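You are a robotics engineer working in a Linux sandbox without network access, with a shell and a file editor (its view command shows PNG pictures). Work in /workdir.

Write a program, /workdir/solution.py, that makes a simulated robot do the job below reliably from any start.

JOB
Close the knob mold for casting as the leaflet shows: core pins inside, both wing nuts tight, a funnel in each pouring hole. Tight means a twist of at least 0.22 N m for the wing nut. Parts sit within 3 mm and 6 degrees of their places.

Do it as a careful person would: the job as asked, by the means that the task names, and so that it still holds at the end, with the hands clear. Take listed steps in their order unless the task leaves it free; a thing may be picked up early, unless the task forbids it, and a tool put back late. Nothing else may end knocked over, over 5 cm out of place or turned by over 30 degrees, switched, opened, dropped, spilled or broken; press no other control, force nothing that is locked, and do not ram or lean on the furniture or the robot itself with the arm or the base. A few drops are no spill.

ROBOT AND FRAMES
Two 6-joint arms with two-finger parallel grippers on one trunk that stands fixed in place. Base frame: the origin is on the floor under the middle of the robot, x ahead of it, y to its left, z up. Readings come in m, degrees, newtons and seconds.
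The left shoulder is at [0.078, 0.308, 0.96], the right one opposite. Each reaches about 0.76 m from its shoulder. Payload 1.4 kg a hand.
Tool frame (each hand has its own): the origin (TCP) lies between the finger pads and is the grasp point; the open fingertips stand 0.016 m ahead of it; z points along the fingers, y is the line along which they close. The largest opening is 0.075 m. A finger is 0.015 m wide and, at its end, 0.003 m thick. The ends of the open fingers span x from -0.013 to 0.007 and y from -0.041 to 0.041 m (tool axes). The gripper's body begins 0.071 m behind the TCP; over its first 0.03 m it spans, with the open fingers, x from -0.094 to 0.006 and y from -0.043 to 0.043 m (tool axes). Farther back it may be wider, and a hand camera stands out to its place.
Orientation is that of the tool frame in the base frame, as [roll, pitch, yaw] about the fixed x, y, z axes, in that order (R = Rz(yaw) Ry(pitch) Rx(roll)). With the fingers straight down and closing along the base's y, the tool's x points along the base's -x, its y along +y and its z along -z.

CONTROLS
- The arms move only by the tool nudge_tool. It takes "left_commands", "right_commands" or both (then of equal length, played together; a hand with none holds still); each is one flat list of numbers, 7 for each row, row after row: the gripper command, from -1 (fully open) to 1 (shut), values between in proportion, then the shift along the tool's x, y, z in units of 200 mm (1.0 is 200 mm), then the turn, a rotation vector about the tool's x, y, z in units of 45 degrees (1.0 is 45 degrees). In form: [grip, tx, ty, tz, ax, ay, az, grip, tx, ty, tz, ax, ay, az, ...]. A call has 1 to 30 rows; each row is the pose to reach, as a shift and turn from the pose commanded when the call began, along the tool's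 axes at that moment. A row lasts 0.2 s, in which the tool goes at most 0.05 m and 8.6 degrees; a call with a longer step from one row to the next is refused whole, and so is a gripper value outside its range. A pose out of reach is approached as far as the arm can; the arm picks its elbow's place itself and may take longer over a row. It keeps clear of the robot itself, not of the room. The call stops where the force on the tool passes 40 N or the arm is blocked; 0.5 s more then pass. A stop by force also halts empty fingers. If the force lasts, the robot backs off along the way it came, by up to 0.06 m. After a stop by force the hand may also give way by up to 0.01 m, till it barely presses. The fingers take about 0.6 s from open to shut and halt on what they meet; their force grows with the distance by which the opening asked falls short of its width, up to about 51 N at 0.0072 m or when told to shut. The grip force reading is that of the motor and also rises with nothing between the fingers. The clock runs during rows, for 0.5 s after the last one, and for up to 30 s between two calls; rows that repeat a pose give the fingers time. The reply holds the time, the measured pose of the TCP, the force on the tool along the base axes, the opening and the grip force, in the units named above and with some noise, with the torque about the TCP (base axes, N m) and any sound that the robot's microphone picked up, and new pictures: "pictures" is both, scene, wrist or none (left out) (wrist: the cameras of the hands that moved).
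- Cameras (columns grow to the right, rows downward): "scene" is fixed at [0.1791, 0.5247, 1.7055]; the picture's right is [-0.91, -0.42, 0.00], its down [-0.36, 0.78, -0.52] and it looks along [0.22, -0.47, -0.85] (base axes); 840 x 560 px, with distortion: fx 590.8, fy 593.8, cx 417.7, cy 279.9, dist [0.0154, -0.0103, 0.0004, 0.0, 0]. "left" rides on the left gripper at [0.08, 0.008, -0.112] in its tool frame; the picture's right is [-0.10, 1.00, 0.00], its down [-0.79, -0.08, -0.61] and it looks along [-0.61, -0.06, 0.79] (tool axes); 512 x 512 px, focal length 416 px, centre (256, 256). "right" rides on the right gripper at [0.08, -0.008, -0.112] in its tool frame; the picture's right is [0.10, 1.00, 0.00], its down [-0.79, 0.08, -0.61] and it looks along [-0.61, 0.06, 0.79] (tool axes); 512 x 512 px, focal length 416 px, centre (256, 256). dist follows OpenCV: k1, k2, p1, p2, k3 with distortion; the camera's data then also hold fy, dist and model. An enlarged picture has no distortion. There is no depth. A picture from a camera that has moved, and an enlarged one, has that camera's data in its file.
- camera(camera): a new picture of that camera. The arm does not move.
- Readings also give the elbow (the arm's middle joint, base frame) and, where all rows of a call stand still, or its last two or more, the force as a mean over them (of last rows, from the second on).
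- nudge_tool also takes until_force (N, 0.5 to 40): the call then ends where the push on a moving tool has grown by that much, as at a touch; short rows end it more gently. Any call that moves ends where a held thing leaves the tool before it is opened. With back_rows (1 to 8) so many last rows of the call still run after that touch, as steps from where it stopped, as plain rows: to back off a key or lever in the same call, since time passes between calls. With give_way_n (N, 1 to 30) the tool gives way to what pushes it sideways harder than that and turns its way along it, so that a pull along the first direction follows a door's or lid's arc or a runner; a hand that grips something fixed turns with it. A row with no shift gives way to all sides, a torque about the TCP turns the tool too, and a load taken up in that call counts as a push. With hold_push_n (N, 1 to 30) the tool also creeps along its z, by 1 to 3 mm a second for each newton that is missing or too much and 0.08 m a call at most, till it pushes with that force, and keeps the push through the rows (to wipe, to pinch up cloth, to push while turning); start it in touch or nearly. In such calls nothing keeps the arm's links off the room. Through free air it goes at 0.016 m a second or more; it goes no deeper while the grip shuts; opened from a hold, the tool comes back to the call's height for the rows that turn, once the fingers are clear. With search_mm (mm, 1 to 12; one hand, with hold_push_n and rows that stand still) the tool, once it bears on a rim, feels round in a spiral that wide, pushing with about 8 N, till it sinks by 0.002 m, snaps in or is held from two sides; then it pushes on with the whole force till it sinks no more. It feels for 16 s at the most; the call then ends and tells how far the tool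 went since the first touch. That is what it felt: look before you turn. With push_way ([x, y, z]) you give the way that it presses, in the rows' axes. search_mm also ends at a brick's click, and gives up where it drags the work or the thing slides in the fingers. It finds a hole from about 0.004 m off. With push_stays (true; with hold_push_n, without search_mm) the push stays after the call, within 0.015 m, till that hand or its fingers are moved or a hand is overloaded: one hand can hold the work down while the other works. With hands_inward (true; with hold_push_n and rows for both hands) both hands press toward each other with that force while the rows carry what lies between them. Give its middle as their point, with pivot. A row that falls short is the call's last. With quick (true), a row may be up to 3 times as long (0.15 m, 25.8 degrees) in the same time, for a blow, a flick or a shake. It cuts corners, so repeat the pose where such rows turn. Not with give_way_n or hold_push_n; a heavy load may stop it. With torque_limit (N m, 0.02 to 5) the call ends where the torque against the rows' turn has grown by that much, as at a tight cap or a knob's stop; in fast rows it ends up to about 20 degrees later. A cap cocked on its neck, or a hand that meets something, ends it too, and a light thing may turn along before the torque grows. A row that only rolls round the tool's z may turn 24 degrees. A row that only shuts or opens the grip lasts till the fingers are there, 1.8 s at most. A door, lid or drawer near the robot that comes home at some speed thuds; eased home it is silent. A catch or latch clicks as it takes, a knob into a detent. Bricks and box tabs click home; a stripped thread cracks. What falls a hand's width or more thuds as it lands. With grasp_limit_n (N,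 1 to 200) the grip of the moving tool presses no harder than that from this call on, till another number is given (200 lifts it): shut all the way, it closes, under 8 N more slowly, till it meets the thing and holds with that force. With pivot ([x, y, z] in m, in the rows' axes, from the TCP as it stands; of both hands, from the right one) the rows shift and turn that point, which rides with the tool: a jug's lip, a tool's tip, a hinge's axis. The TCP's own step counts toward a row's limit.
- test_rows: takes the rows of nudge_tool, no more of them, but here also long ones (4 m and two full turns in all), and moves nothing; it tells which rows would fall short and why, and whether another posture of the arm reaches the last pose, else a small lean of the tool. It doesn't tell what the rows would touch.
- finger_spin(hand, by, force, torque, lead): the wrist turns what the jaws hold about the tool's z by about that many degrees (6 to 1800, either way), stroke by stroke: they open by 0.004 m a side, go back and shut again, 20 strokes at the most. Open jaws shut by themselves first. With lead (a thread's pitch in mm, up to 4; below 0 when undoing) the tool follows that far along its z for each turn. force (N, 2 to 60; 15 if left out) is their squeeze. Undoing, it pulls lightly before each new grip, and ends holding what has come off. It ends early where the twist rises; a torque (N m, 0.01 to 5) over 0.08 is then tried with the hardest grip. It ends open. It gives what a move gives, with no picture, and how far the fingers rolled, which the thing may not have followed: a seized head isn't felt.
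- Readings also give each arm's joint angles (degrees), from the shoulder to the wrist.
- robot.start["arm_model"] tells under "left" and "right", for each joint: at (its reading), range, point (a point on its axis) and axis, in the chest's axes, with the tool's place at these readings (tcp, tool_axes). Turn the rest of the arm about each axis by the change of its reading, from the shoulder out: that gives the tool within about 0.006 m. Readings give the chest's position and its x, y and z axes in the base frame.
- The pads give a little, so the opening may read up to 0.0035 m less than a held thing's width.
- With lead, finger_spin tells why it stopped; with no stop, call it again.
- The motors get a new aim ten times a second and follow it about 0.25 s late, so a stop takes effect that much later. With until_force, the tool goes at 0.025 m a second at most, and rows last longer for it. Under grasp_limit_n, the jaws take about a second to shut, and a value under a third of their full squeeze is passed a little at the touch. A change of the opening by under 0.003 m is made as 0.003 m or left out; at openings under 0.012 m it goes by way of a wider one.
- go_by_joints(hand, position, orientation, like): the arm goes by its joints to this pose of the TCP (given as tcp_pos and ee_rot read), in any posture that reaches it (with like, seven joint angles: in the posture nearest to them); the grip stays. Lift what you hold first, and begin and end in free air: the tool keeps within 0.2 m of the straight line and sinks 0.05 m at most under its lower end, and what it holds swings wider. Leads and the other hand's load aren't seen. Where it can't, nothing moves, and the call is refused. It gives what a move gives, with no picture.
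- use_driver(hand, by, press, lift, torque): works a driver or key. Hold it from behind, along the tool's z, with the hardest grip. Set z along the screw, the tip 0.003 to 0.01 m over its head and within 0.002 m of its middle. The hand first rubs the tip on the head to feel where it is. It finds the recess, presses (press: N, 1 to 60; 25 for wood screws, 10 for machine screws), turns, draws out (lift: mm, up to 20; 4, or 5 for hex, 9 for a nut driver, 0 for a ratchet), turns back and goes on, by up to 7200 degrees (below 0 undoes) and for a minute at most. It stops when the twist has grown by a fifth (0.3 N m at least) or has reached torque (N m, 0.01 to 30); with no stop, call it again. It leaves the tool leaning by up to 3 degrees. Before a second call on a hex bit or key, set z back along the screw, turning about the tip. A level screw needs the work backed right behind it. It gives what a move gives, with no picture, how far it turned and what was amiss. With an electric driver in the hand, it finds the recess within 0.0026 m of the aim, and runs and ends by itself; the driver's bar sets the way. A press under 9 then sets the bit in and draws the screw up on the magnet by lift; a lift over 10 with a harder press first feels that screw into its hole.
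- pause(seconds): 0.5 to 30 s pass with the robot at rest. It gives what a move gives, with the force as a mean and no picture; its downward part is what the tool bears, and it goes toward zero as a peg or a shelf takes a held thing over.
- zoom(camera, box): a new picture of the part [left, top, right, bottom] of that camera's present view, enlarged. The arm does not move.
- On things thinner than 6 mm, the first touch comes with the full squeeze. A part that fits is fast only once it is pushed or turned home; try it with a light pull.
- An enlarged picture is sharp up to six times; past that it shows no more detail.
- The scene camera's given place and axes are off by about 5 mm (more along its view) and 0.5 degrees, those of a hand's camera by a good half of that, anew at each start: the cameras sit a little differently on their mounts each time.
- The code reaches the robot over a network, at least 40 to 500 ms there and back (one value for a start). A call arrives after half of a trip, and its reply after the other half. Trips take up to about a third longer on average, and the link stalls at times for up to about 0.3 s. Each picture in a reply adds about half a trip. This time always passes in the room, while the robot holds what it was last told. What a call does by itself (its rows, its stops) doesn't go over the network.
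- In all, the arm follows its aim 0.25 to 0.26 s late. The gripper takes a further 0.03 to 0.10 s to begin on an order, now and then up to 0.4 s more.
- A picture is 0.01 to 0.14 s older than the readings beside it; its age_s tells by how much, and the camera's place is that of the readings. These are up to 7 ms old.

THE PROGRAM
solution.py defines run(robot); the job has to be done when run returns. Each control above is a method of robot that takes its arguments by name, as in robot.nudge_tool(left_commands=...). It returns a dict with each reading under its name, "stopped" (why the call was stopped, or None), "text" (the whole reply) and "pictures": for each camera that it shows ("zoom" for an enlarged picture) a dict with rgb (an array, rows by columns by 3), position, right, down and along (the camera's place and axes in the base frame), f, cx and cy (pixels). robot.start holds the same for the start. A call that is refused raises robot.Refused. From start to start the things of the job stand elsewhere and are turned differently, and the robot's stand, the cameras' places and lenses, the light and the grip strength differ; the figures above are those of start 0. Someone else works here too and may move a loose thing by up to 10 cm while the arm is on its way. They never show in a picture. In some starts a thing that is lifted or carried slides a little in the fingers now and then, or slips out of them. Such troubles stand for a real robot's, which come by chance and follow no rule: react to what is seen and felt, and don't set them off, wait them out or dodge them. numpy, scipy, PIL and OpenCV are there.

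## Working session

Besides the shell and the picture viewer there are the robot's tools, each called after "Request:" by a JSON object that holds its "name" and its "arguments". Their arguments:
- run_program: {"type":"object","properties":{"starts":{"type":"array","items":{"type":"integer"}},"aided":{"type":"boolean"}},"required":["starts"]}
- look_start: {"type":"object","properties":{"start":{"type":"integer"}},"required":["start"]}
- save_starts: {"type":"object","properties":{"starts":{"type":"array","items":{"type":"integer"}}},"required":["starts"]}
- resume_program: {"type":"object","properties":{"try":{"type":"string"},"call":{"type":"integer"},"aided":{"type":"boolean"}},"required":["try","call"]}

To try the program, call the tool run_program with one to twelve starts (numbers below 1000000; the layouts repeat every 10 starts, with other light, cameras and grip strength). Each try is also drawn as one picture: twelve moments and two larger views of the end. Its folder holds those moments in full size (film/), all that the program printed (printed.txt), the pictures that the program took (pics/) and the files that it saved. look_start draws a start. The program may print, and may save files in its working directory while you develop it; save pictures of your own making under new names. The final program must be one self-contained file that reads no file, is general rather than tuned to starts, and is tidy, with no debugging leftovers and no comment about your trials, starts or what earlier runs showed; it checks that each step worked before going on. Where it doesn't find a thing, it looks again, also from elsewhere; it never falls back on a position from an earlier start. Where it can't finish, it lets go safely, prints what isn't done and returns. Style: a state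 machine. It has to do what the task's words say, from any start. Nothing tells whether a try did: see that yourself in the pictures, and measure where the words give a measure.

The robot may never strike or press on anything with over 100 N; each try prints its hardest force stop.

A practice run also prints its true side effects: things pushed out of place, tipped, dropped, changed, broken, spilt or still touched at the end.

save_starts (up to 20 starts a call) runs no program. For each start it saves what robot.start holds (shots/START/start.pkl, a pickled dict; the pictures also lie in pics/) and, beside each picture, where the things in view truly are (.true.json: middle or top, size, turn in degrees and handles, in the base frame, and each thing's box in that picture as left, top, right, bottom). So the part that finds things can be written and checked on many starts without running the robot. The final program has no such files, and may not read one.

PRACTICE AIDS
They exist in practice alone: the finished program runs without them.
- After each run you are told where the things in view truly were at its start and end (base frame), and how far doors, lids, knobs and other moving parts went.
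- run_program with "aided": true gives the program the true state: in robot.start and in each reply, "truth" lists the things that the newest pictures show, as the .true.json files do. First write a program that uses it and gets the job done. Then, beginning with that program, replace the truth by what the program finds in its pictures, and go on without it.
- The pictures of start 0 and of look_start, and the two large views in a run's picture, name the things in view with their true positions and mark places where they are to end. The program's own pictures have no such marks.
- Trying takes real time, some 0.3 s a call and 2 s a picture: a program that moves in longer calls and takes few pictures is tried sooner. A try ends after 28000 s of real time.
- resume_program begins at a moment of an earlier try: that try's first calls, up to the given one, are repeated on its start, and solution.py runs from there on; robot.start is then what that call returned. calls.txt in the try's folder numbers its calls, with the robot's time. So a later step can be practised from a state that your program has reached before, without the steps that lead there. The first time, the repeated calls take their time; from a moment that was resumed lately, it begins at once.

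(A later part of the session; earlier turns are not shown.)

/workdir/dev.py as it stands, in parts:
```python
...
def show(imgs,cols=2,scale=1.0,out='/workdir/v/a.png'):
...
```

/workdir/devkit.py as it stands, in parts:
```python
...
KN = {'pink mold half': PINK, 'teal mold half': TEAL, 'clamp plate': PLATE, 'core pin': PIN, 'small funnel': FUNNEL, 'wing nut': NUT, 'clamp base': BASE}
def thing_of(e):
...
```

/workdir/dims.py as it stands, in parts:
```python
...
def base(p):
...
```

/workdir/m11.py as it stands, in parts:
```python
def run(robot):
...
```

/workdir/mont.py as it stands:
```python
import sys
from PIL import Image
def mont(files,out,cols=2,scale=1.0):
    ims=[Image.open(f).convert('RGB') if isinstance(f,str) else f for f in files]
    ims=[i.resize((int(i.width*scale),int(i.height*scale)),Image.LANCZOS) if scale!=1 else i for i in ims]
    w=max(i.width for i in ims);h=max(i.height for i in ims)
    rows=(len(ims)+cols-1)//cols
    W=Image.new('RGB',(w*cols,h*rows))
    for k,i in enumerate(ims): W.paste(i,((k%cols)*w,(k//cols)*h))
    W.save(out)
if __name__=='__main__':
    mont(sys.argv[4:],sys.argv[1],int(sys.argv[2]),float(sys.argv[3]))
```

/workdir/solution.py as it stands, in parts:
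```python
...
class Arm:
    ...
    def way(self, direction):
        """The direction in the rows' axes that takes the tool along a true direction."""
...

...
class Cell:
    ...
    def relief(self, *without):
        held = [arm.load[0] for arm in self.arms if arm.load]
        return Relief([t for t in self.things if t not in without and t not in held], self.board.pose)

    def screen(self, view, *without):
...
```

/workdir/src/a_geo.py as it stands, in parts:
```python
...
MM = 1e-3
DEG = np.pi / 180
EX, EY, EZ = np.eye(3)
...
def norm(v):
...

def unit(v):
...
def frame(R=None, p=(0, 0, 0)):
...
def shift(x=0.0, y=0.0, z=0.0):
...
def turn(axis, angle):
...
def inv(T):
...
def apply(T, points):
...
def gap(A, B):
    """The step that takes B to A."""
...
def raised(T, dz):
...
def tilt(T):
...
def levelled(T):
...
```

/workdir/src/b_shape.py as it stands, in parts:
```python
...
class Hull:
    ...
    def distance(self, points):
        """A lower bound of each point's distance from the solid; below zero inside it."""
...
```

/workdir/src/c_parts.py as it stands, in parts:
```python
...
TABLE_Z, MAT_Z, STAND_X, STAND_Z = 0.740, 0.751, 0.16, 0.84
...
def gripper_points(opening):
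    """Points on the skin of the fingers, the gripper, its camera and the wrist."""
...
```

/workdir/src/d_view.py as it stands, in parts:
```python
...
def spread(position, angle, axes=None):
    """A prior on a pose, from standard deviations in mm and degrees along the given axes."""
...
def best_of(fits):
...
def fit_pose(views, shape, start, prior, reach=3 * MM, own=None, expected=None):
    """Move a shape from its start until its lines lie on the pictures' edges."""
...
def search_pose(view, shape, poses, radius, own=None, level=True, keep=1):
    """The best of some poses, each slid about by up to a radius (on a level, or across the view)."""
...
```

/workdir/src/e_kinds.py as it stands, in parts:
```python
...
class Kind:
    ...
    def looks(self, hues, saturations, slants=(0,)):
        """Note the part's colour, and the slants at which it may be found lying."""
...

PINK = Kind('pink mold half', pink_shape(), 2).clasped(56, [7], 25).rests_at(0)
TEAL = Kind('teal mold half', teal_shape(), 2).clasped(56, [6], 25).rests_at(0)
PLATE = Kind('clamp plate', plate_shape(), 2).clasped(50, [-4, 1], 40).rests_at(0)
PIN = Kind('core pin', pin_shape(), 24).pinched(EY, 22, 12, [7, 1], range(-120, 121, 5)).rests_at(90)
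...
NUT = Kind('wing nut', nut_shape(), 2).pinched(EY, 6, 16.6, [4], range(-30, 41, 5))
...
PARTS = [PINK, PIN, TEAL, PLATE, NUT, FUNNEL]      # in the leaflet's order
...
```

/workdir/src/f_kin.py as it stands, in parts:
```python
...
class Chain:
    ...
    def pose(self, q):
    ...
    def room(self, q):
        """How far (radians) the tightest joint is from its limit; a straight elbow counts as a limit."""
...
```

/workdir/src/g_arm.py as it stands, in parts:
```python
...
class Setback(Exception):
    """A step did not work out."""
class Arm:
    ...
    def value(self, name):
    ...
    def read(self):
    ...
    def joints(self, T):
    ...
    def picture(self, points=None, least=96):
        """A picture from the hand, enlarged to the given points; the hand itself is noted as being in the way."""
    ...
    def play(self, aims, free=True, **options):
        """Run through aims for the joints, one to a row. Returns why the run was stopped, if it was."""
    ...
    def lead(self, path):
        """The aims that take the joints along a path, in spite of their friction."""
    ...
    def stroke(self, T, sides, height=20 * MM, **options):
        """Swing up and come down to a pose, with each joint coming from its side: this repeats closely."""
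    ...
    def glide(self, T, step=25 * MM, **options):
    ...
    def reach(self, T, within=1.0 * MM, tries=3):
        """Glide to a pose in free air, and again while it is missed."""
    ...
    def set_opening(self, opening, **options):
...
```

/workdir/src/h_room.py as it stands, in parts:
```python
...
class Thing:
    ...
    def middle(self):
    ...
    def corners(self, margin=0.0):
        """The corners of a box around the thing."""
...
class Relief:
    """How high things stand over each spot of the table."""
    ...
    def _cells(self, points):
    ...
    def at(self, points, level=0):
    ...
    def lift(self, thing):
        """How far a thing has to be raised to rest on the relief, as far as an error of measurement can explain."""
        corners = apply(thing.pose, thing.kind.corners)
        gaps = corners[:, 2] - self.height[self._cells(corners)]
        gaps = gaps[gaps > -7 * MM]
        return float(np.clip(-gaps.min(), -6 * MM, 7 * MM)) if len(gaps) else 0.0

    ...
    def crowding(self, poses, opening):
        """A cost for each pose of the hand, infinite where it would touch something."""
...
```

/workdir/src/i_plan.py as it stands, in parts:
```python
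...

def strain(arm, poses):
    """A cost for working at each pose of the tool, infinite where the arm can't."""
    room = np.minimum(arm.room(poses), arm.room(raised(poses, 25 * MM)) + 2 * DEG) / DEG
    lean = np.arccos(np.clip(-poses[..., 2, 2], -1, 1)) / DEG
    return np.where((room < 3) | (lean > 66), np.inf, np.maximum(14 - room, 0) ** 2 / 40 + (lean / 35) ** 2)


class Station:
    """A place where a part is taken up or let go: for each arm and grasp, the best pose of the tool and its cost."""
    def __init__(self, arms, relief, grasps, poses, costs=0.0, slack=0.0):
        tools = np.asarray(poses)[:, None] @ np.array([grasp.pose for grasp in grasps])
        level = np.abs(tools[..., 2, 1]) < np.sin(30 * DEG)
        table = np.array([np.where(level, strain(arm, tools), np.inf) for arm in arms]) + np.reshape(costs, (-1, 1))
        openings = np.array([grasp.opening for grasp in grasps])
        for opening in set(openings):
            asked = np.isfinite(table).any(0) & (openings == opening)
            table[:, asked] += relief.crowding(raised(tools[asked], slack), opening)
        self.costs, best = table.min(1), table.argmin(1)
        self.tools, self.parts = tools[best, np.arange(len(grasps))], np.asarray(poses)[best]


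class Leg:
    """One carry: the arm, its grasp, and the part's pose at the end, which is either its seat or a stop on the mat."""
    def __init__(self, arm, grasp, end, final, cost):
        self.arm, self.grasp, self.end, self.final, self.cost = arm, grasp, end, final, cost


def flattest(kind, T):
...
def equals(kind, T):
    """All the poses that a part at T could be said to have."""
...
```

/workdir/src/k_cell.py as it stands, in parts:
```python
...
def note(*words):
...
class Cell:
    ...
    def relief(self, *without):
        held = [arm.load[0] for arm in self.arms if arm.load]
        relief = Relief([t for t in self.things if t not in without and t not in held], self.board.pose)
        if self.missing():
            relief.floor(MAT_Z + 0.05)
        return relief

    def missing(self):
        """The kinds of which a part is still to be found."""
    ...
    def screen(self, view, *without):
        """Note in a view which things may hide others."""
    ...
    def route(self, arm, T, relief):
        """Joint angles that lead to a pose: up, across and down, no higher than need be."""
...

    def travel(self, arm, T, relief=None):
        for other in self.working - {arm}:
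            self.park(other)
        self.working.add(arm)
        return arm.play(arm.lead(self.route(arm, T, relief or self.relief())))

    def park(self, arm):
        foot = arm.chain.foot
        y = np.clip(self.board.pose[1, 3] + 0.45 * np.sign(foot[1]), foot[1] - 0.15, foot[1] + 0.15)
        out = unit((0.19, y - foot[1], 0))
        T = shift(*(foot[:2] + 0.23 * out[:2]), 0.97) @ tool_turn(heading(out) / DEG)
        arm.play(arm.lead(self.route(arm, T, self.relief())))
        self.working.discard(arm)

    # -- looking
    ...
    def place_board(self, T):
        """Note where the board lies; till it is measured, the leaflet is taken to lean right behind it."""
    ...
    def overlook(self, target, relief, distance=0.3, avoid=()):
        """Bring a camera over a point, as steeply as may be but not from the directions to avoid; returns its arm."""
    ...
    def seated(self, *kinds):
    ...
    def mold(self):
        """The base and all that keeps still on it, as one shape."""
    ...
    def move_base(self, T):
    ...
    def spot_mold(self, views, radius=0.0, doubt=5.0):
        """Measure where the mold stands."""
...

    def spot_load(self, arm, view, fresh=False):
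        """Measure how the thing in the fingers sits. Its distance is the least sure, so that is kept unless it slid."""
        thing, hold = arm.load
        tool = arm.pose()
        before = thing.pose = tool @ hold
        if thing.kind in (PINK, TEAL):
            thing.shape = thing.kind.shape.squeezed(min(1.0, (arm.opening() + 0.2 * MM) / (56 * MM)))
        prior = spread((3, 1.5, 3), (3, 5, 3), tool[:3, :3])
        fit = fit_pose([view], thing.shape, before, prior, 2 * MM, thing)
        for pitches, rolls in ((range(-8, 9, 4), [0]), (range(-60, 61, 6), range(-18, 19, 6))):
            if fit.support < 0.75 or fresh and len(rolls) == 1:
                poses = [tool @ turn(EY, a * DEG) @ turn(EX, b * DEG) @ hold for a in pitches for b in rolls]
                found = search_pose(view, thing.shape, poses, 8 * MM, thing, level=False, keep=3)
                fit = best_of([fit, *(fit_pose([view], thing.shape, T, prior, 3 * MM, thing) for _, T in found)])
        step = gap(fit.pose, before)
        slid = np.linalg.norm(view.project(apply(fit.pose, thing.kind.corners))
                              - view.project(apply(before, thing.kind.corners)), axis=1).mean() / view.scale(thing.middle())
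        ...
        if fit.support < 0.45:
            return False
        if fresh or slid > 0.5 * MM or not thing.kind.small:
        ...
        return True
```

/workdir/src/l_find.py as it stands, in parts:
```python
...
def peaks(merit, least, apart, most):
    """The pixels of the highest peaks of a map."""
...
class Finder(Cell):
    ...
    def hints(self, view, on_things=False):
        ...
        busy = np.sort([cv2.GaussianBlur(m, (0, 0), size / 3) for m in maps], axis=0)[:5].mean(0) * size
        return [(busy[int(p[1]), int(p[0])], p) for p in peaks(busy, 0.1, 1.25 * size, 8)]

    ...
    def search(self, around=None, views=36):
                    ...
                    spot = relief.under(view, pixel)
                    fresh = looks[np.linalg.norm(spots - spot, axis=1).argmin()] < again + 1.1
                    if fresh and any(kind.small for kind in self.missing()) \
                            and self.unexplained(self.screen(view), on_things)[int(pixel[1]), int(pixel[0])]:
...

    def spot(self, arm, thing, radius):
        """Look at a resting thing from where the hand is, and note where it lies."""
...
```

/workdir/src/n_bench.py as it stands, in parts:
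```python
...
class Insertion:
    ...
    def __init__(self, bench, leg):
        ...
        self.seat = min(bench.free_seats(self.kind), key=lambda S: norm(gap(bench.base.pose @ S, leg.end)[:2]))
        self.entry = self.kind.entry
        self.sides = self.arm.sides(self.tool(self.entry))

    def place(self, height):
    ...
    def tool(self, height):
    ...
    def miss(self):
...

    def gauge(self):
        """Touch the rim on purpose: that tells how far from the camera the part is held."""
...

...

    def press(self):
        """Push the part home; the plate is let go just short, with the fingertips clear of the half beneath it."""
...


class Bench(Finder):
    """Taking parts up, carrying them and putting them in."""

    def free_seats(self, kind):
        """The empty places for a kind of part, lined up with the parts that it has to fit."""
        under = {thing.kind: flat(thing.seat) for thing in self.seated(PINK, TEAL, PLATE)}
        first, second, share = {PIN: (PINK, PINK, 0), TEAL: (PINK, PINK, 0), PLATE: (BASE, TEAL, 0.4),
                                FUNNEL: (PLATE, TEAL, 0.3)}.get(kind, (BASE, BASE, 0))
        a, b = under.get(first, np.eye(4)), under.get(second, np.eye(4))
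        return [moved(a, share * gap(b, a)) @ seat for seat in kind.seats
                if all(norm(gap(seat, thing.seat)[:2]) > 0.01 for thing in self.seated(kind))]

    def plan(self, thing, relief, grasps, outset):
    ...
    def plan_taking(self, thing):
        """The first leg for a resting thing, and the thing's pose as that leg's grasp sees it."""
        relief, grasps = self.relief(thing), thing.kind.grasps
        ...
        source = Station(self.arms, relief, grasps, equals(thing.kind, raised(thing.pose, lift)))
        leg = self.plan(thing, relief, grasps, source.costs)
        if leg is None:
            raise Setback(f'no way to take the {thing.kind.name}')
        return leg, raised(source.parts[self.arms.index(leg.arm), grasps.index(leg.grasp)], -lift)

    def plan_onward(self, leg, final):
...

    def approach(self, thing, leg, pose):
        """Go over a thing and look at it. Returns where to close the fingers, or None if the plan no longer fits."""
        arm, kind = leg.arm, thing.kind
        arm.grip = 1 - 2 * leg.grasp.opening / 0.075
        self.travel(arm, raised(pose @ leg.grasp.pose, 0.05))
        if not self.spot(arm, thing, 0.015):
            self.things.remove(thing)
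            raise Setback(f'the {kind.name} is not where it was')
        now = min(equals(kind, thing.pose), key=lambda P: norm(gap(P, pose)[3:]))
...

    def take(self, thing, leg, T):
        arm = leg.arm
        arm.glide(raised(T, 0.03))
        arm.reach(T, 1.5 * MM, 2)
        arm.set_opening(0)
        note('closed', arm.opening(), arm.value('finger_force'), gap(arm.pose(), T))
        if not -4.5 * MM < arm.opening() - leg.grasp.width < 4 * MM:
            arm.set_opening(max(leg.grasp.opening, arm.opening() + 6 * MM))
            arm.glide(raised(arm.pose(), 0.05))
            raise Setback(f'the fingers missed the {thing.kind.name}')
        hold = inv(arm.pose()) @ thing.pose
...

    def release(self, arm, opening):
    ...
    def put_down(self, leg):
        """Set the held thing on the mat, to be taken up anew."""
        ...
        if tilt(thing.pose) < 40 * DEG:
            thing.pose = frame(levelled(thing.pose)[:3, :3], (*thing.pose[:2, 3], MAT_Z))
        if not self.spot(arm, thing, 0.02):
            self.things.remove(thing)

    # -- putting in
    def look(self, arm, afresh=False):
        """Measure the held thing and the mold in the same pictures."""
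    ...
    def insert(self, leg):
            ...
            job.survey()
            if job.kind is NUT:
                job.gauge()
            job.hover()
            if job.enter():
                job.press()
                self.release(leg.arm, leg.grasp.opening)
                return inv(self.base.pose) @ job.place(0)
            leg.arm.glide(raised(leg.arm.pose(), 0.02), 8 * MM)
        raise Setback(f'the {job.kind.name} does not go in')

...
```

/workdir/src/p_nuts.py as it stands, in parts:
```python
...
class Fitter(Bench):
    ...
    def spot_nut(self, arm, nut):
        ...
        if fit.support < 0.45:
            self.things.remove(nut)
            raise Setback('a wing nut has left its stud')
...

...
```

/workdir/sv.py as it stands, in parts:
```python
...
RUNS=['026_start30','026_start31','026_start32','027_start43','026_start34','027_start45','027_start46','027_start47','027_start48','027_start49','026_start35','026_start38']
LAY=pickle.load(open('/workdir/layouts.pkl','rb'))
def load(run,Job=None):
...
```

```bash
cd /workdir; python3 - <<'E'
def sub(path, pairs):
    s=open(path).read()
    for a,b in pairs:
        assert a in s,(path,a[:70])
        s=s.replace(a,b)
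    open(path,'w').write(s)
def cut(path,a,b,new):
    s=open(path).read(); i=s.index(a); j=s.index(b,i) if b else len(s); open(path,'w').write(s[:i]+new+s[j:])
sub('src/k_cell.py',[('''        relief = Relief([t for t in self.things if t not in without and t not in held], self.board.pose)
        if self.missing():
            relief.floor(MAT_Z + 0.05)
        return relief
''','''        return Relief([t for t in self.things if t not in without and t not in held], self.board.pose)
'''),
('''        self.working.add(arm)
        return arm.play(arm.lead(self.route(arm, T, relief or self.relief())))
''','''        self.working.add(arm)
        self.move(arm, T, relief or self.relief())
'''),
('''    def travel(self, arm, T, relief=None):
''','''    def move(self, arm, T, relief):
        if self.missing():
            relief.floor(MAT_Z + 0.05)
        for _ in range(3):
            stopped = arm.play(arm.lead(self.route(arm, T, relief)))
            if not stopped or norm(gap(arm.pose(), T)[:3]) < 8 * MM:
                return
            arm.glide(raised(arm.pose(), 0.03))
            if stopped != 'out of reach':
                break
        raise Setback('the arm was stopped on its way')

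    def travel(self, arm, T, relief=None):
        """Take an arm to a pose, with the other one out of the way."""
'''),
('''        arm.play(arm.lead(self.route(arm, T, self.relief())))
        self.working.discard(arm)
''','''        self.move(arm, T, self.relief())
        self.working.discard(arm)
'''),
('''    def spot_load(self, arm, view, fresh=False):''','''    def find_mold(self):
        """Look for the mold from above, where it stood and round about. Returns the arm that sees it."""
        shape, eyes, before = self.mold(), [], self.base.pose
        for _ in range(4):
            relief = self.relief()
            relief.floor(MAT_Z + 0.11)
            arm = self.overlook(self.base.middle(), relief, 0.3, eyes)
            view = arm.picture()
            eyes.append(view.pose[:3, 3])
            if self.spot_mold([view], 0.02):
                return arm
            starts = [shift(x, y) @ before @ turn(EZ, yaw * DEG) for x, y in product((-0.07, 0, 0.07), repeat=2)
                      for yaw in range(-48, 49, 6)]
            self.screen(view, self.base, *self.seated(*PARTS))
            fit = best_of(fit_pose([view], shape, T, spread((15, 15, 3), (1, 1, 4)), 6 * MM)
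                          for _, T in search_pose(view, shape, starts, 0.045, keep=4))
            if fit.support > 0.55:
                self.move_base(fit.pose)
                return arm
        raise Setback('the mold is not to be found')

    def spot_load(self, arm, view, fresh=False):'''),
])
sub('src/l_find.py',[('''        return [(busy[int(p[1]), int(p[0])], p) for p in peaks(busy, 0.1, 1.25 * size, 8)]''','''        return [(busy[int(v), int(u)], (u, v)) for u, v in peaks(busy, 0.15, 1.25 * size, 6)]'''),
('''                    fresh = looks[np.linalg.norm(spots - spot, axis=1).argmin()] < again + 1.1
''','''                    before = looks[np.linalg.norm(spots - spot, axis=1).argmin()]
                    fresh = before < again + 1.1 and merit > 0.75 * 0.4 ** int(before)
''')])
sub('src/i_plan.py',[('''def strain(arm, poses):''','''def strain(arm, poses, opening):'''),
('''np.minimum(arm.room(poses), arm.room(raised(poses, 25 * MM)) + 2 * DEG) / DEG''','''np.minimum(arm.room(poses, opening), arm.room(raised(poses, 25 * MM), opening) + 2 * DEG) / DEG'''),
('''        table = np.array([np.where(level, strain(arm, tools), np.inf) for arm in arms]) + np.reshape(costs, (-1, 1))
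        openings = np.array([grasp.opening for grasp in grasps])
        for opening in set(openings):
''','''        table = np.full((len(arms), *level.shape), np.inf)
        openings = np.array([grasp.opening for grasp in grasps])
        for opening in set(openings):
            asked = level & (openings == opening)
            table[:, asked] = [strain(arm, tools[asked], opening) for arm in arms]
'''),
('''        self.costs, best = table.min(1), table.argmin(1)
''','''        table += np.reshape(costs, (-1, 1))
        self.costs, best = table.min(1), table.argmin(1)
''')])
cut('src/n_bench.py','    def gauge(self):','    def press(self):','''    def gauge(self, gain):
        """A small part that bears on the rim tells how far from the camera it is held."""
        arm = self.arm
        thing, hold = arm.load
        ray = unit(thing.pose[:3, 3] - (arm.pose() @ arm.mount)[:3, 3])
        deeper = gain * np.clip(self.miss()[2] - self.entry, -4 * MM, 4 * MM) / -ray[2]
        arm.load = thing, inv(arm.pose()) @ shift(*(deeper * ray)) @ arm.pose() @ hold

    def touch_rim(self):
        self.arm.stroke(self.tool(self.entry - 5 * MM) @ shift(y=5 * MM), self.sides, 25 * MM, free=False)
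        self.bench.look(self.arm)
        note('gauge', self.miss(), self.arm.value('ft_force').tolist())
        self.gauge(1.0)

    def hover(self, most):
        """Come down to just over the entry, till that repeats well."""
        for count in range(most):
            self.arm.stroke(self.tool(self.entry + 3 * MM), self.sides)
            self.bench.look(self.arm)
            note('hover', self.miss())
            if norm(self.miss()[:2]) < (0.9 if count else 0.5) * MM:
                break

    def enter(self):
        """Lower the part into its guide, with each try a little farther off the aim. Tells whether it is in."""
        arm = self.arm
        aim, inside = self.entry - np.array((9, 4.2) if self.entry > 8 * MM else (6, 2.2)) * MM
        aside = 0.5 * MM * np.sqrt(max(self.tries - 1, 0)) * np.array([np.cos(2.4 * self.tries), np.sin(2.4 * self.tries)])
        self.tries += 1
        arm.stroke(shift(*aside) @ self.tool(aim), self.sides, self.entry + 20 * MM - aim, free=False)
        note('down', self.miss(), arm.value('ft_force').tolist())
        if self.miss()[2] > inside - 1.2 * MM:
            self.bench.look(arm)
            note('seen', self.miss())
        height = self.miss()[2]
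        if height > inside + MM and self.kind.small:
            self.gauge(0.6)
        return height <= inside

''')
sub('src/n_bench.py',[('''        self.entry = self.kind.entry
''','''        self.entry, self.tries = self.kind.entry, 0
'''),
('''            if job.kind is NUT:
                job.gauge()
            job.hover()
            if job.enter():
                job.press()
                self.release(leg.arm, leg.grasp.opening)
                return inv(self.base.pose) @ job.place(0)
''','''            if job.kind is NUT and not attempt:
                job.touch_rim()
            for hovers in (3, 1, 1, 1):
                job.hover(hovers)
                if job.enter():
                    job.press()
                    self.release(leg.arm, leg.grasp.opening)
                    return inv(self.base.pose) @ job.place(0)
'''),
('''    """Taking parts up, carrying them and putting them in."""
''','''    """Taking parts up, carrying them and putting them in."""

    def __init__(self, robot):
        super().__init__(robot)
        self.grasped = []       # arm and pose of the tool for each grasp so far; they aren't liked a second time
        self.lost_at = None

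    def lose(self, thing):
        self.things.remove(thing)
        self.lost_at = thing.middle()
'''),
('''        leg = self.plan(thing, relief, grasps, source.costs)
        if leg is None:
            raise Setback(f'no way to take the {thing.kind.name}')
        return leg, raised(source.parts[self.arms.index(leg.arm), grasps.index(leg.grasp)], -lift)
''','''        for arm, T in self.grasped:
            tools = source.tools[self.arms.index(arm)]
            alike = np.linalg.norm(tools[:, :3, :3] - T[:3, :3], axis=(1, 2)) < 0.25
            source.costs[self.arms.index(arm)] += 2 * (alike & (np.linalg.norm(tools[:, :3, 3] - T[:3, 3], axis=1) < 0.015))
        leg = self.plan(thing, relief, grasps, source.costs)
        if leg:
            leg.thing = thing
            leg.start = raised(source.parts[self.arms.index(leg.arm), grasps.index(leg.grasp)], -lift)
        return leg
'''),
('''"""The first leg for a resting thing, and the thing's pose as that leg's grasp sees it."""''','''"""The first leg for a resting thing, or None."""'''),
('''    def approach(self, thing, leg, pose):''','''    def approach(self, leg):'''),
('''        arm, kind = leg.arm, thing.kind
        arm.grip''','''        arm, thing, pose, kind = leg.arm, leg.thing, leg.start, leg.thing.kind
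        arm.grip'''),
('''        if not self.spot(arm, thing, 0.015):
            self.things.remove(thing)
''','''        if not self.spot(arm, thing, 0.02):
            self.lose(thing)
'''),
('''    def take(self, thing, leg, T):
        arm = leg.arm
        arm.glide(raised(T, 0.03))
        arm.reach(T, 1.5 * MM, 2)
        arm.set_opening(0)
''','''    def take(self, leg, T):
        arm, thing = leg.arm, leg.thing
        self.grasped.append((arm, T))
        arm.glide(raised(T, 0.03))
        if not arm.reach(T, 1.5 * MM, 2) and norm(gap(arm.pose(), T)[:3]) > 4.5 * MM:
            note('short', gap(arm.pose(), T))
            raise Setback(f'the fingers did not get to the {thing.kind.name}')
        arm.set_opening(0)
'''),
('''            arm.glide(raised(arm.pose(), 0.05))
            raise Setback(f'the fingers missed''','''            raise Setback(f'the fingers missed'''),
('''            thing.pose = frame(levelled(thing.pose)[:3, :3], (*thing.pose[:2, 3], MAT_Z))
        if not self.spot(arm, thing, 0.02):
            self.things.remove(thing)
''','''            thing.pose = frame(levelled(thing.pose)[:3, :3], (*thing.pose[:2, 3], apply(leg.end, thing.kind.corners)[:, 2].min()))
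        if not self.spot(arm, thing, 0.02):
            self.lose(thing)

    def put_back(self, leg):
        """Set the held thing down where it was taken up."""
        thing, hold = leg.arm.load
        end = self.grasped[-1][1] @ hold
        floor, lowest = (apply(T, thing.kind.corners)[:, 2].min() for T in (leg.start, end))
        self.put_down(Leg(leg.arm, leg.grasp, raised(end, max(floor - lowest, 0)), False, 0))
'''),
('''            self.things.remove(thing)
            raise Setback(f'the {kind.name} did not stay''','''            self.lose(thing)
            raise Setback(f'the {kind.name} did not stay'''),
])
sub('src/i_plan.py',[('''        self.arm, self.grasp, self.end, self.final, self.cost = arm, grasp, end, final, cost
''','''        self.arm, self.grasp, self.end, self.final, self.cost = arm, grasp, end, final, cost
        self.thing = self.start = None      # the part, and its pose at the outset as this grasp sees it
''')])
sub('src/p_nuts.py',[('self.things.remove(nut)','self.lose(nut)')])
E
cat > tplan.py <<'E'
from sv import *
import dev, sv
from multiprocessing import Pool
def one(run):
    dev.note=lambda *w:None
    t0=time.time(); cell,views,true=load(run,Fitter)
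    for a in cell.arms: a.errors=np.zeros(12)
    L=LAY[int(run[9:])%10]; lf={0:(.244,-.12,6),1:(.24,-.09,4),2:(.222,-.06,-3),3:(.236,-.01,2),4:(.228,-.05,-4),5:(.186,.02,1),6:(.244,-.03,5),7:(.212,-.1,7),8:(.216,.06,0),9:(.194,.09,-2)}[int(run[9:])%10]
    b=[e for e in L if 'base' in e['name']][0]['centre']; cell.base.pose=shift(b[0],b[1],MAT_Z)@turn(EZ,np.pi/2); cell.place_board(shift(b[0]+.01,b[1]))
    cell.leaflet.pose=cell.board.pose@shift(lf[0],lf[1],TABLE_Z-MAT_Z)@turn(EZ,lf[2]*DEG)
    cell.things+=[thing_of(e) for e in L if e['name'] in KN and 'base' not in e['name']]; s=run[-1]+':'
    for k in PARTS:
        for n in range(8):
            if not cell.free_seats(k): break
            loose=[t for t in cell.things if t.kind is k and t.seat is None]
            legs=[l for l in map(cell.plan_taking,loose) if l]
            if not legs: s+=' %s FAIL;'%k.name[-6:]; t=loose[0]; t.seat=cell.free_seats(k)[0]; t.pose=cell.base.pose@t.seat; continue
            l=min(legs,key=lambda l:l.cost); t=l.thing
            s+=' %s %s%.0f/%.0f>%.0f%s'%(k.name.replace(' mold half','')[-4:],l.arm.hand[0],l.cost,180-tilt(l.start@l.grasp.pose)/DEG,180-tilt(l.end@l.grasp.pose)/DEG,';' if l.final else '')
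            if l.final:
                t.seat=min(cell.free_seats(k),key=lambda S:norm(gap(cell.base.pose@S,l.end)[:2]))
                if k is NUT: t.seat=raised(t.seat,-0.0075)
                t.pose=cell.base.pose@t.seat
            else: t.pose=l.end if tilt(l.end)>40*DEG else frame(levelled(l.end)[:3,:3],(*l.end[:2,3],MAT_Z))
    return s+' %.0fs'%(time.time()-t0)
cv2.setNumThreads(1)
with Pool(2) as p:
    for s in p.imap(one,[RUNS[int(i)] for i in (sys.argv[1] if len(sys.argv)>1 else '0123456789')]): print(s,flush=True)
E
OMP_NUM_THREADS=1 timeout 560 python3 tplan.py
```

```text
0: pink l1/30>30;  pin l1/20>20;  pin l4/40>40; teal l5/33>33;  plate FAIL;  nut l9/30>40  nut l0/5>5;  nut l12/40>30  nut r2/5>5; nnel r1/30>30; nnel r3/40>40; 35s
1: pink l1/30>30;  pin l1/20>20;  pin l3/35>35; d half FAIL;  plate FAIL;  nut r9/30>40  nut l0/5>5;  nut r12/30>40  nut r3/5>5; nnel r1/30>30; nnel r3/40>40; 38s
2: pink l0/10>10;  pin l0/15>15;  pin l1/10>10; teal l6/24>24;  plate FAIL;  nut l9/30>40  nut l0/0>0; ng nut FAIL; nnel l0/5>5; nnel r3/40>40; 38s
3: pink l0/0>0;  pin l0/15>15;  pin r0/15>15; teal l0/0>0; late r3/20>20;  nut l9/40>30  nut l0/0>0;  nut l15/40>20  nut l0/0>0; nnel r1/20>20; nnel r8/5>65; 38s
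4: pink l0/10>10;  pin l0/15>15;  pin l1/0>0; teal l4/24>24; late r4/21>21;  nut r15/0>0  nut l9/30>40  nut l0/0>0; ng nut FAIL; nnel l0/0>0; nnel r0/10>10; 54s
5: pink l1/30>30;  pin l1/20>20;  pin l2/20>20; teal l1/30>30;  plate FAIL;  nut l16/1>20  nut l9/30>40  nut l0/5>5; ng nut FAIL; nnel l1/20>20; nnel r2/35>35; 53s
6: pink l0/0>0;  pin l0/15>15;  pin l1/0>0; teal l0/10>10; late l4/40>40;  nut l10/30>40  nut l0/0>0; ng nut FAIL; nnel l0/10>10; nnel l1/25>25; 40s
7: pink l0/10>10;  pin l0/15>15;  pin r1/15>15; teal l0/0>0; late r2/10>10;  nut l9/30>40  nut l0/0>0;  nut r10/40>30  nut l0/0>0; nnel r0/0>0; nnel l0/5>5; 38s
8: pink l0/0>0;  pin l0/15>15;  pin l14/25>25  pin l5/40>50; teal l0/0>0; late l3/20>20;  nut r9/20>50  nut l0/0>0;  nut l22/20>20  nut l9/30>40  nut l0/0>0; nnel l1/25>25; nnel r2/35>35; 49s
9: pink l5/31>31;  pin l0/15>15;  pin r0/15>15; teal l1/10>10; late r2/10>10;  nut r17/10>10  nut r9/30>40  nut l0/0>0;  nut r19/0>0  nut r9/40>30  nut r0/5>5; nnel r0/0>0; nnel r3/25>45; 57s
```

```bash
cd /workdir; cat > lay2.py <<'E'
from sv import *
import dev, sv
dev.note=lambda *w:None
LF={0:(.244,-.12,6),1:(.24,-.09,4),2:(.222,-.06,-3),3:(.236,-.01,2),4:(.228,-.05,-4),5:(.186,.02,1),6:(.244,-.03,5),7:(.212,-.1,7),8:(.216,.06,0),9:(.194,.09,-2)}
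def ideal(i,upto=None):
    cell,views,true=load(RUNS[i],Fitter)
    for a in cell.arms: a.errors=np.zeros(12)
    L=LAY[i]; lf=LF[i]
    b=[e for e in L if 'base' in e['name']][0]['centre']; cell.base.pose=shift(b[0],b[1],MAT_Z)@turn(EZ,np.pi/2); cell.place_board(shift(b[0]+.01,b[1]))
    cell.leaflet.pose=cell.board.pose@shift(lf[0],lf[1],TABLE_Z-MAT_Z)@turn(EZ,lf[2]*DEG)
    cell.things+=[thing_of(e) for e in L if e['name'] in KN and 'base' not in e['name']]
    for k in PARTS[:PARTS.index(upto) if upto else 0]:
        for t in [t for t in cell.things if t.kind is k]:
            t.seat=cell.free_seats(k)[0]; t.seat=raised(t.seat,-0.0075*(k is NUT)); t.pose=cell.base.pose@t.seat
    return cell
E
cat > t.py <<'E'
from lay2 import *
for i,k in ((0,PLATE),(1,PLATE),(2,PLATE),(5,PLATE),(1,TEAL),(2,NUT),(4,NUT),(5,NUT),(6,NUT)):
    cell=ideal(i,k)
    for t in [t for t in cell.things if t.kind is k]:
        rel=cell.relief(t); lift=rel.lift(t); P=equals(k,raised(t.pose,lift)); G=k.grasps
        tools=P[:,None]@np.array([g.pose for g in G]); st=np.array([strain(a,tools,0.05) for a in cell.arms]).min(0)
        cr=np.array([[rel.crowding(tools[j,n][None],g.opening)[0] if np.isfinite(st[j,n]) else np.nan for n,g in enumerate(G)] for j in range(len(P))])
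        src=Station(cell.arms,rel,G,P)
        goal=Station(cell.arms,rel,G,[cell.base.pose@s@tw for s in cell.free_seats(k) for tw in (PIN.twins if k is NUT else k.twins)],slack=(12 if k is PLATE else 4)*MM)
        print(i,k.name,(t.middle()*1000).round(),'lift %.1f'%(lift/MM),'grasps',len(G),'reachable',np.isfinite(st).sum(),'free',np.isfinite(cr).sum(),'src',np.isfinite(src.costs).sum(1),'goal',np.isfinite(goal.costs).sum(1),'both',np.isfinite(goal.costs+src.costs).sum(1),'room %.1f'%(max(a.room(tools).max() for a in cell.arms)/DEG))
E
OMP_NUM_THREADS=1 python3 t.py
```

```text
0 clamp plate [ 635. -155.  766.] lift -6.0 grasps 364 reachable 113 free 0 src [0 0] goal [192  87] both [0 0] room 21.8
1 clamp plate [ 635. -155.  766.] lift -6.0 grasps 364 reachable 114 free 0 src [0 0] goal [193  87] both [0 0] room 21.8
2 clamp plate [ 635. -105.  766.] lift -6.0 grasps 364 reachable 90 free 0 src [0 0] goal [280  56] both [0 0] room 21.8
5 clamp plate [ 635. -155.  766.] lift -6.0 grasps 364 reachable 115 free 0 src [0 0] goal [193  87] both [0 0] room 21.8
1 teal mold half [665.  45. 765.] lift 0.2 grasps 189 reachable 11 free 0 src [0 0] goal [99 51] both [0 0] room 16.7
2 wing nut [389. -72. 759.] lift 0.6 grasps 138 reachable 76 free 52 src [18 52] goal [82 50] both [10 14] room 45.6
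2 wing nut [ 380. -139.  759.] lift 0.6 grasps 138 reachable 60 free 40 src [14 40] goal [82 50] both [10 14] room 48.9
4 wing nut [344.  48. 759.] lift 0.6 grasps 138 reachable 36 free 24 src [20 24] goal [82 82] both [0 0] room 47.5
4 wing nut [570.   3. 759.] lift 0.6 grasps 138 reachable 16 free 0 src [0 0] goal [82 82] both [0 0] room 38.1
5 wing nut [648. -23. 759.] lift 0.6 grasps 138 reachable 0 free 0 src [0 0] goal [82 66] both [0 0] room 9.9
5 wing nut [365.  29. 751.] lift 5.7 grasps 138 reachable 64 free 4 src [4 2] goal [82 66] both [0 0] room 46.6
6 wing nut [329. 154. 759.] lift 0.6 grasps 138 reachable 44 free 12 src [12 12] goal [82 60] both [4 4] room 46.6
6 wing nut [267. 209. 750.] lift 3.0 grasps 138 reachable 64 free 0 src [0 0] goal [82 60] both [0 0] room 29.3
```

```bash
cd /workdir; python3 - <<'E'
s=open('src/h_room.py').read()
s=s.replace('''        corners = apply(thing.pose, thing.kind.corners)
        gaps = corners[:, 2] - self.height[self._cells(corners)]
''','''        points = apply(thing.pose, np.vstack([thing.kind.corners, thing.kind.shape.edges[:, :3]]))
        gaps = points[:, 2] - self.height[self._cells(points)]
''')
open('src/h_room.py','w').write(s)
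E
cat > t.py <<'E'
from lay2 import *
ims=[]
for i,k,j in ((1,TEAL,0),(4,NUT,1),(5,NUT,0),(5,NUT,1),(6,NUT,1),(6,NUT,0)):
    cell=ideal(i,k); t=[t for t in cell.things if t.kind is k][j]
    rel=cell.relief(t); lift=rel.lift(t); P=equals(k,raised(t.pose,lift)); G=k.grasps
    tools=P[:,None]@np.array([g.pose for g in G]); st=np.array([strain(a,tools,0.05) for a in cell.arms]).min(0); rows=[]
    for a,n in zip(*np.where(np.isfinite(st))):
        pts=gripper_points(G[n].opening); far=np.linalg.norm(pts-(0,0,.015),axis=1)-G[n].opening/2; W=apply(tools[a,n],pts); g=W[:,2]-0.04*np.maximum(far,0)-rel.at(W)
        rows.append((g.min(),pts[g.argmin()],180-tilt(tools[a,n])/DEG,W[g.argmin()],rel.at(W)[g.argmin()],tools[a,n],G[n]))
    rows.sort(key=lambda r:-r[0]); print(i,k.name,(t.middle()*1000).round(),'lift',round(lift/MM,1))
    for r in rows[:3]: print('   gap %.1f pt %s lean %.0f at %s relief %.0f open %.0f'%(r[0]/MM,(r[1]/MM).round(),r[2],(r[3]/MM).round(),r[4]/MM,r[6].opening/MM))
    full=cell.relief(); img=cv2.applyColorMap(np.uint8(np.clip((full.height-0.735)/0.08,0,1)*255),cv2.COLORMAP_VIRIDIS)[...,::-1].copy()
    c=full._cells(t.middle()[None]); c=(int(c[0][0]),int(c[1][0])); img=cv2.resize(img[c[0]-60:c[0]+60,c[1]-60:c[1]+60],None,fx=3,fy=3,interpolation=0)
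    if rows:
        for p in apply(rows[0][5],gripper_points(rows[0][6].opening)[:160]): q=(p[:2]-full.ORIGIN)/full.CELL-np.array(c)+60.5; cv2.circle(img,(int(q[1]*3),int(q[0]*3)),1,(255,0,0),-1)
    ims.append(img[::-1,::-1].copy())
show(ims,3)
E
OMP_NUM_THREADS=1 python3 t.py
```

```text
1 teal mold half [665.  45. 765.] lift 0.2
   gap -15.3 pt [ 98.   4. -98.] lean 51 at [542. -70. 760.] relief 770 open 75
   gap -17.9 pt [ 98.  13. -98.] lean 44 at [506.  -9. 782.] relief 795 open 75
   gap -29.2 pt [ 98.  22. -98.] lean 44 at [523.  14. 779.] relief 804 open 75
4 wing nut [570.   3. 759.] lift 0.6
   gap -14.3 pt [  9.  51. -58.] lean 30 at [499.  -2. 816.] relief 828 open 58
   gap -14.3 pt [  9.  48. -58.] lean 30 at [502.  -4. 816.] relief 828 open 51
   gap -16.9 pt [  9.  51. -58.] lean 30 at [500.  -0. 814.] relief 828 open 58
5 wing nut [648. -23. 759.] lift 0.6
5 wing nut [365.  29. 751.] lift 5.7
   gap 0.7 pt [ 6. 32. 15.] lean 1 at [394.  16. 752.] relief 751 open 58
   gap 0.7 pt [ 6. 29. 15.] lean 1 at [391.  18. 752.] relief 751 open 51
   gap 0.7 pt [ -7. -32.  15.] lean 1 at [395.  17. 752.] relief 751 open 58
6 wing nut [267. 209. 750.] lift 4.3
   gap 1.2 pt [-7. 32. 15.] lean 1 at [301. 211. 753.] relief 751 open 58
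   gap 1.2 pt [-7. 29. 15.] lean 1 at [298. 210. 753.] relief 751 open 51
   gap 0.4 pt [ 6. 32. 15.] lean 9 at [296. 222. 752.] relief 751 open 58
6 wing nut [329. 154. 759.] lift 0.6
   gap 4.6 pt [  6. -32.  15.] lean 10 at [324. 120. 756.] relief 751 open 58
   gap 4.6 pt [  6. -29.  15.] lean 10 at [323. 124. 756.] relief 751 open 51
   gap 3.7 pt [  6. -32.  15.] lean 20 at [324. 120. 755.] relief 751 open 58
```

View /workdir/v/a.png

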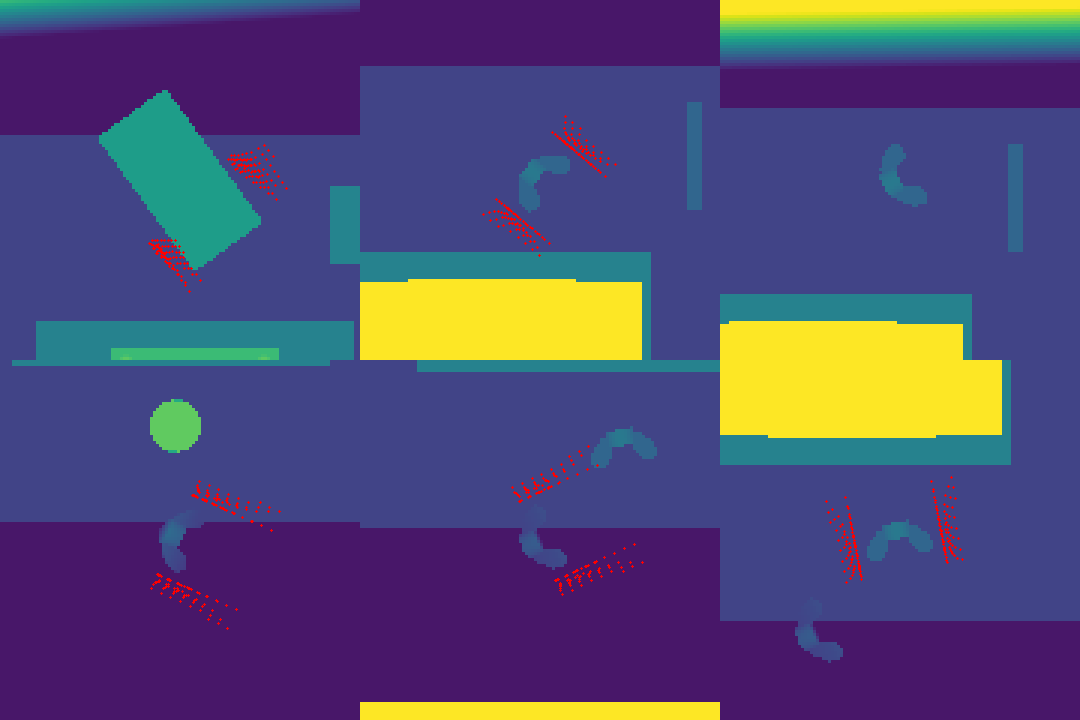

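```bash
cd /workdir; cat > t.py <<'E'
from lay2 import *
cell=ideal(1,TEAL); t=[t for t in cell.things if t.kind is TEAL][0]; rel=cell.relief(t)
print('ranges',(cell.arms[0].chain.range/DEG).round().tolist(),cell.arms[0].chain.upper,cell.arms[0].chain.fore)
tips = np.array([(x, y, 15) for x in (-6, 6) for y in (-40, 40)]) * MM; rows=[]
for pitch,roll,x,tw,yaw in product(range(-45,56,5),range(-24,25,3),(-45,-35,-25,0,25,35,45),(0,1),(-10,0,10)):
    pose = turn(EZ,yaw*DEG)@turn(EY, np.pi - pitch * DEG) @ turn(EX, roll * DEG) @ shift(z=-7 * MM)
    pose = shift(x * MM, 0, (6 - min(0.35 * abs(roll), 4.5)) * MM - apply(pose, tips)[:, 2].min()) @ pose
    rows.append(((pitch,roll,x,tw,yaw),t.pose@TEAL.twins[tw]@pose))
T=np.array([r[1] for r in rows]); cr=rel.crowding(T,0.075)
for a in cell.arms:
    r=a.room(T)/DEG; ok=np.where(np.isfinite(cr)&(r>-2))[0]; print(a.hand,len(ok))
    for i in sorted(ok,key=lambda i:-r[i])[:8]:
        pts=apply(inv(t.pose)@T[i],gripper_points(0.075)); print('  ',rows[i][0],'room %.1f'%r[i],cr[i],(a.joints(T[i])/DEG).round(),'self %.1f'%(min(h.distance(pts).min() for h in TEAL.shape.hulls)/MM))
E
OMP_NUM_THREADS=1 python3 t.py
```

```text
ranges [[-148.0, 173.0], [-88.0, 118.0], [2.0, 175.0], [-88.0, 88.0], [2.0, 178.0], [-118.0, 118.0]] 0.26398282141078794 0.2522445242220334
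left 46
   (35, 24, -45, 1, -10) room 15.3 0.7 [ 26.  65.  58.  16. 100.  41.] self -0.6
   (35, 24, -45, 1, 0) room 14.1 0.7 [ 28.  66.  56.  19. 107.  50.] self 3.1
   (35, 24, -35, 1, -10) room 13.9 3.7 [25. 66. 56. 17. 99. 40.] self -0.6
   (35, 21, -45, 1, -10) room 12.9 0.7 [ 27.  67.  54.  21. 102.  42.] self 0.7
   (35, 21, -35, 1, -10) room 11.4 3.7 [ 26.  69.  51.  22. 102.  41.] self 0.7
   (30, 24, -45, 1, -10) room 11.4 0.0 [25. 68. 51. 24. 96. 43.] self -0.4
   (30, 24, -45, 1, 0) room 11.0 0.7 [ 27.  68.  50.  26. 103.  52.] self 3.1
   (35, 21, -45, 1, 0) room 11.0 3.7 [ 29.  69.  50.  26. 109.  52.] self 4.2
right 12
   (50, -6, -45, 1, 10) room 12.6 3.7 [ 24.  70.  53.  10.  68. -15.] self 5.7
   (50, -9, -45, 1, 10) room 10.8 0.7 [ 24.  72.  49.  13.  64. -16.] self 4.8
   (45, -3, -45, 1, 10) room 8.0 3.7 [ 26.  74.  44.  20.  73. -15.] self 6.5
   (45, -24, -45, 1, -10) room 7.5 3.7 [23. 75. 43. 19. 64. -3.] self 4.7
   (45, -12, -45, 1, 0) room 7.4 3.7 [25. 74. 43. 20. 70. -9.] self 6.7
   (45, -6, -45, 1, 10) room 5.9 0.7 [ 25.  76.  40.  24.  69. -16.] self 5.7
   (45, -15, -45, 1, 0) room 5.5 0.7 [24. 76. 39. 23. 67. -9.] self 5.7
   (45, -18, -45, 1, 0) room 3.0 0.7 [ 23.  79.  34.  27.  63. -10.] self 5.3
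```

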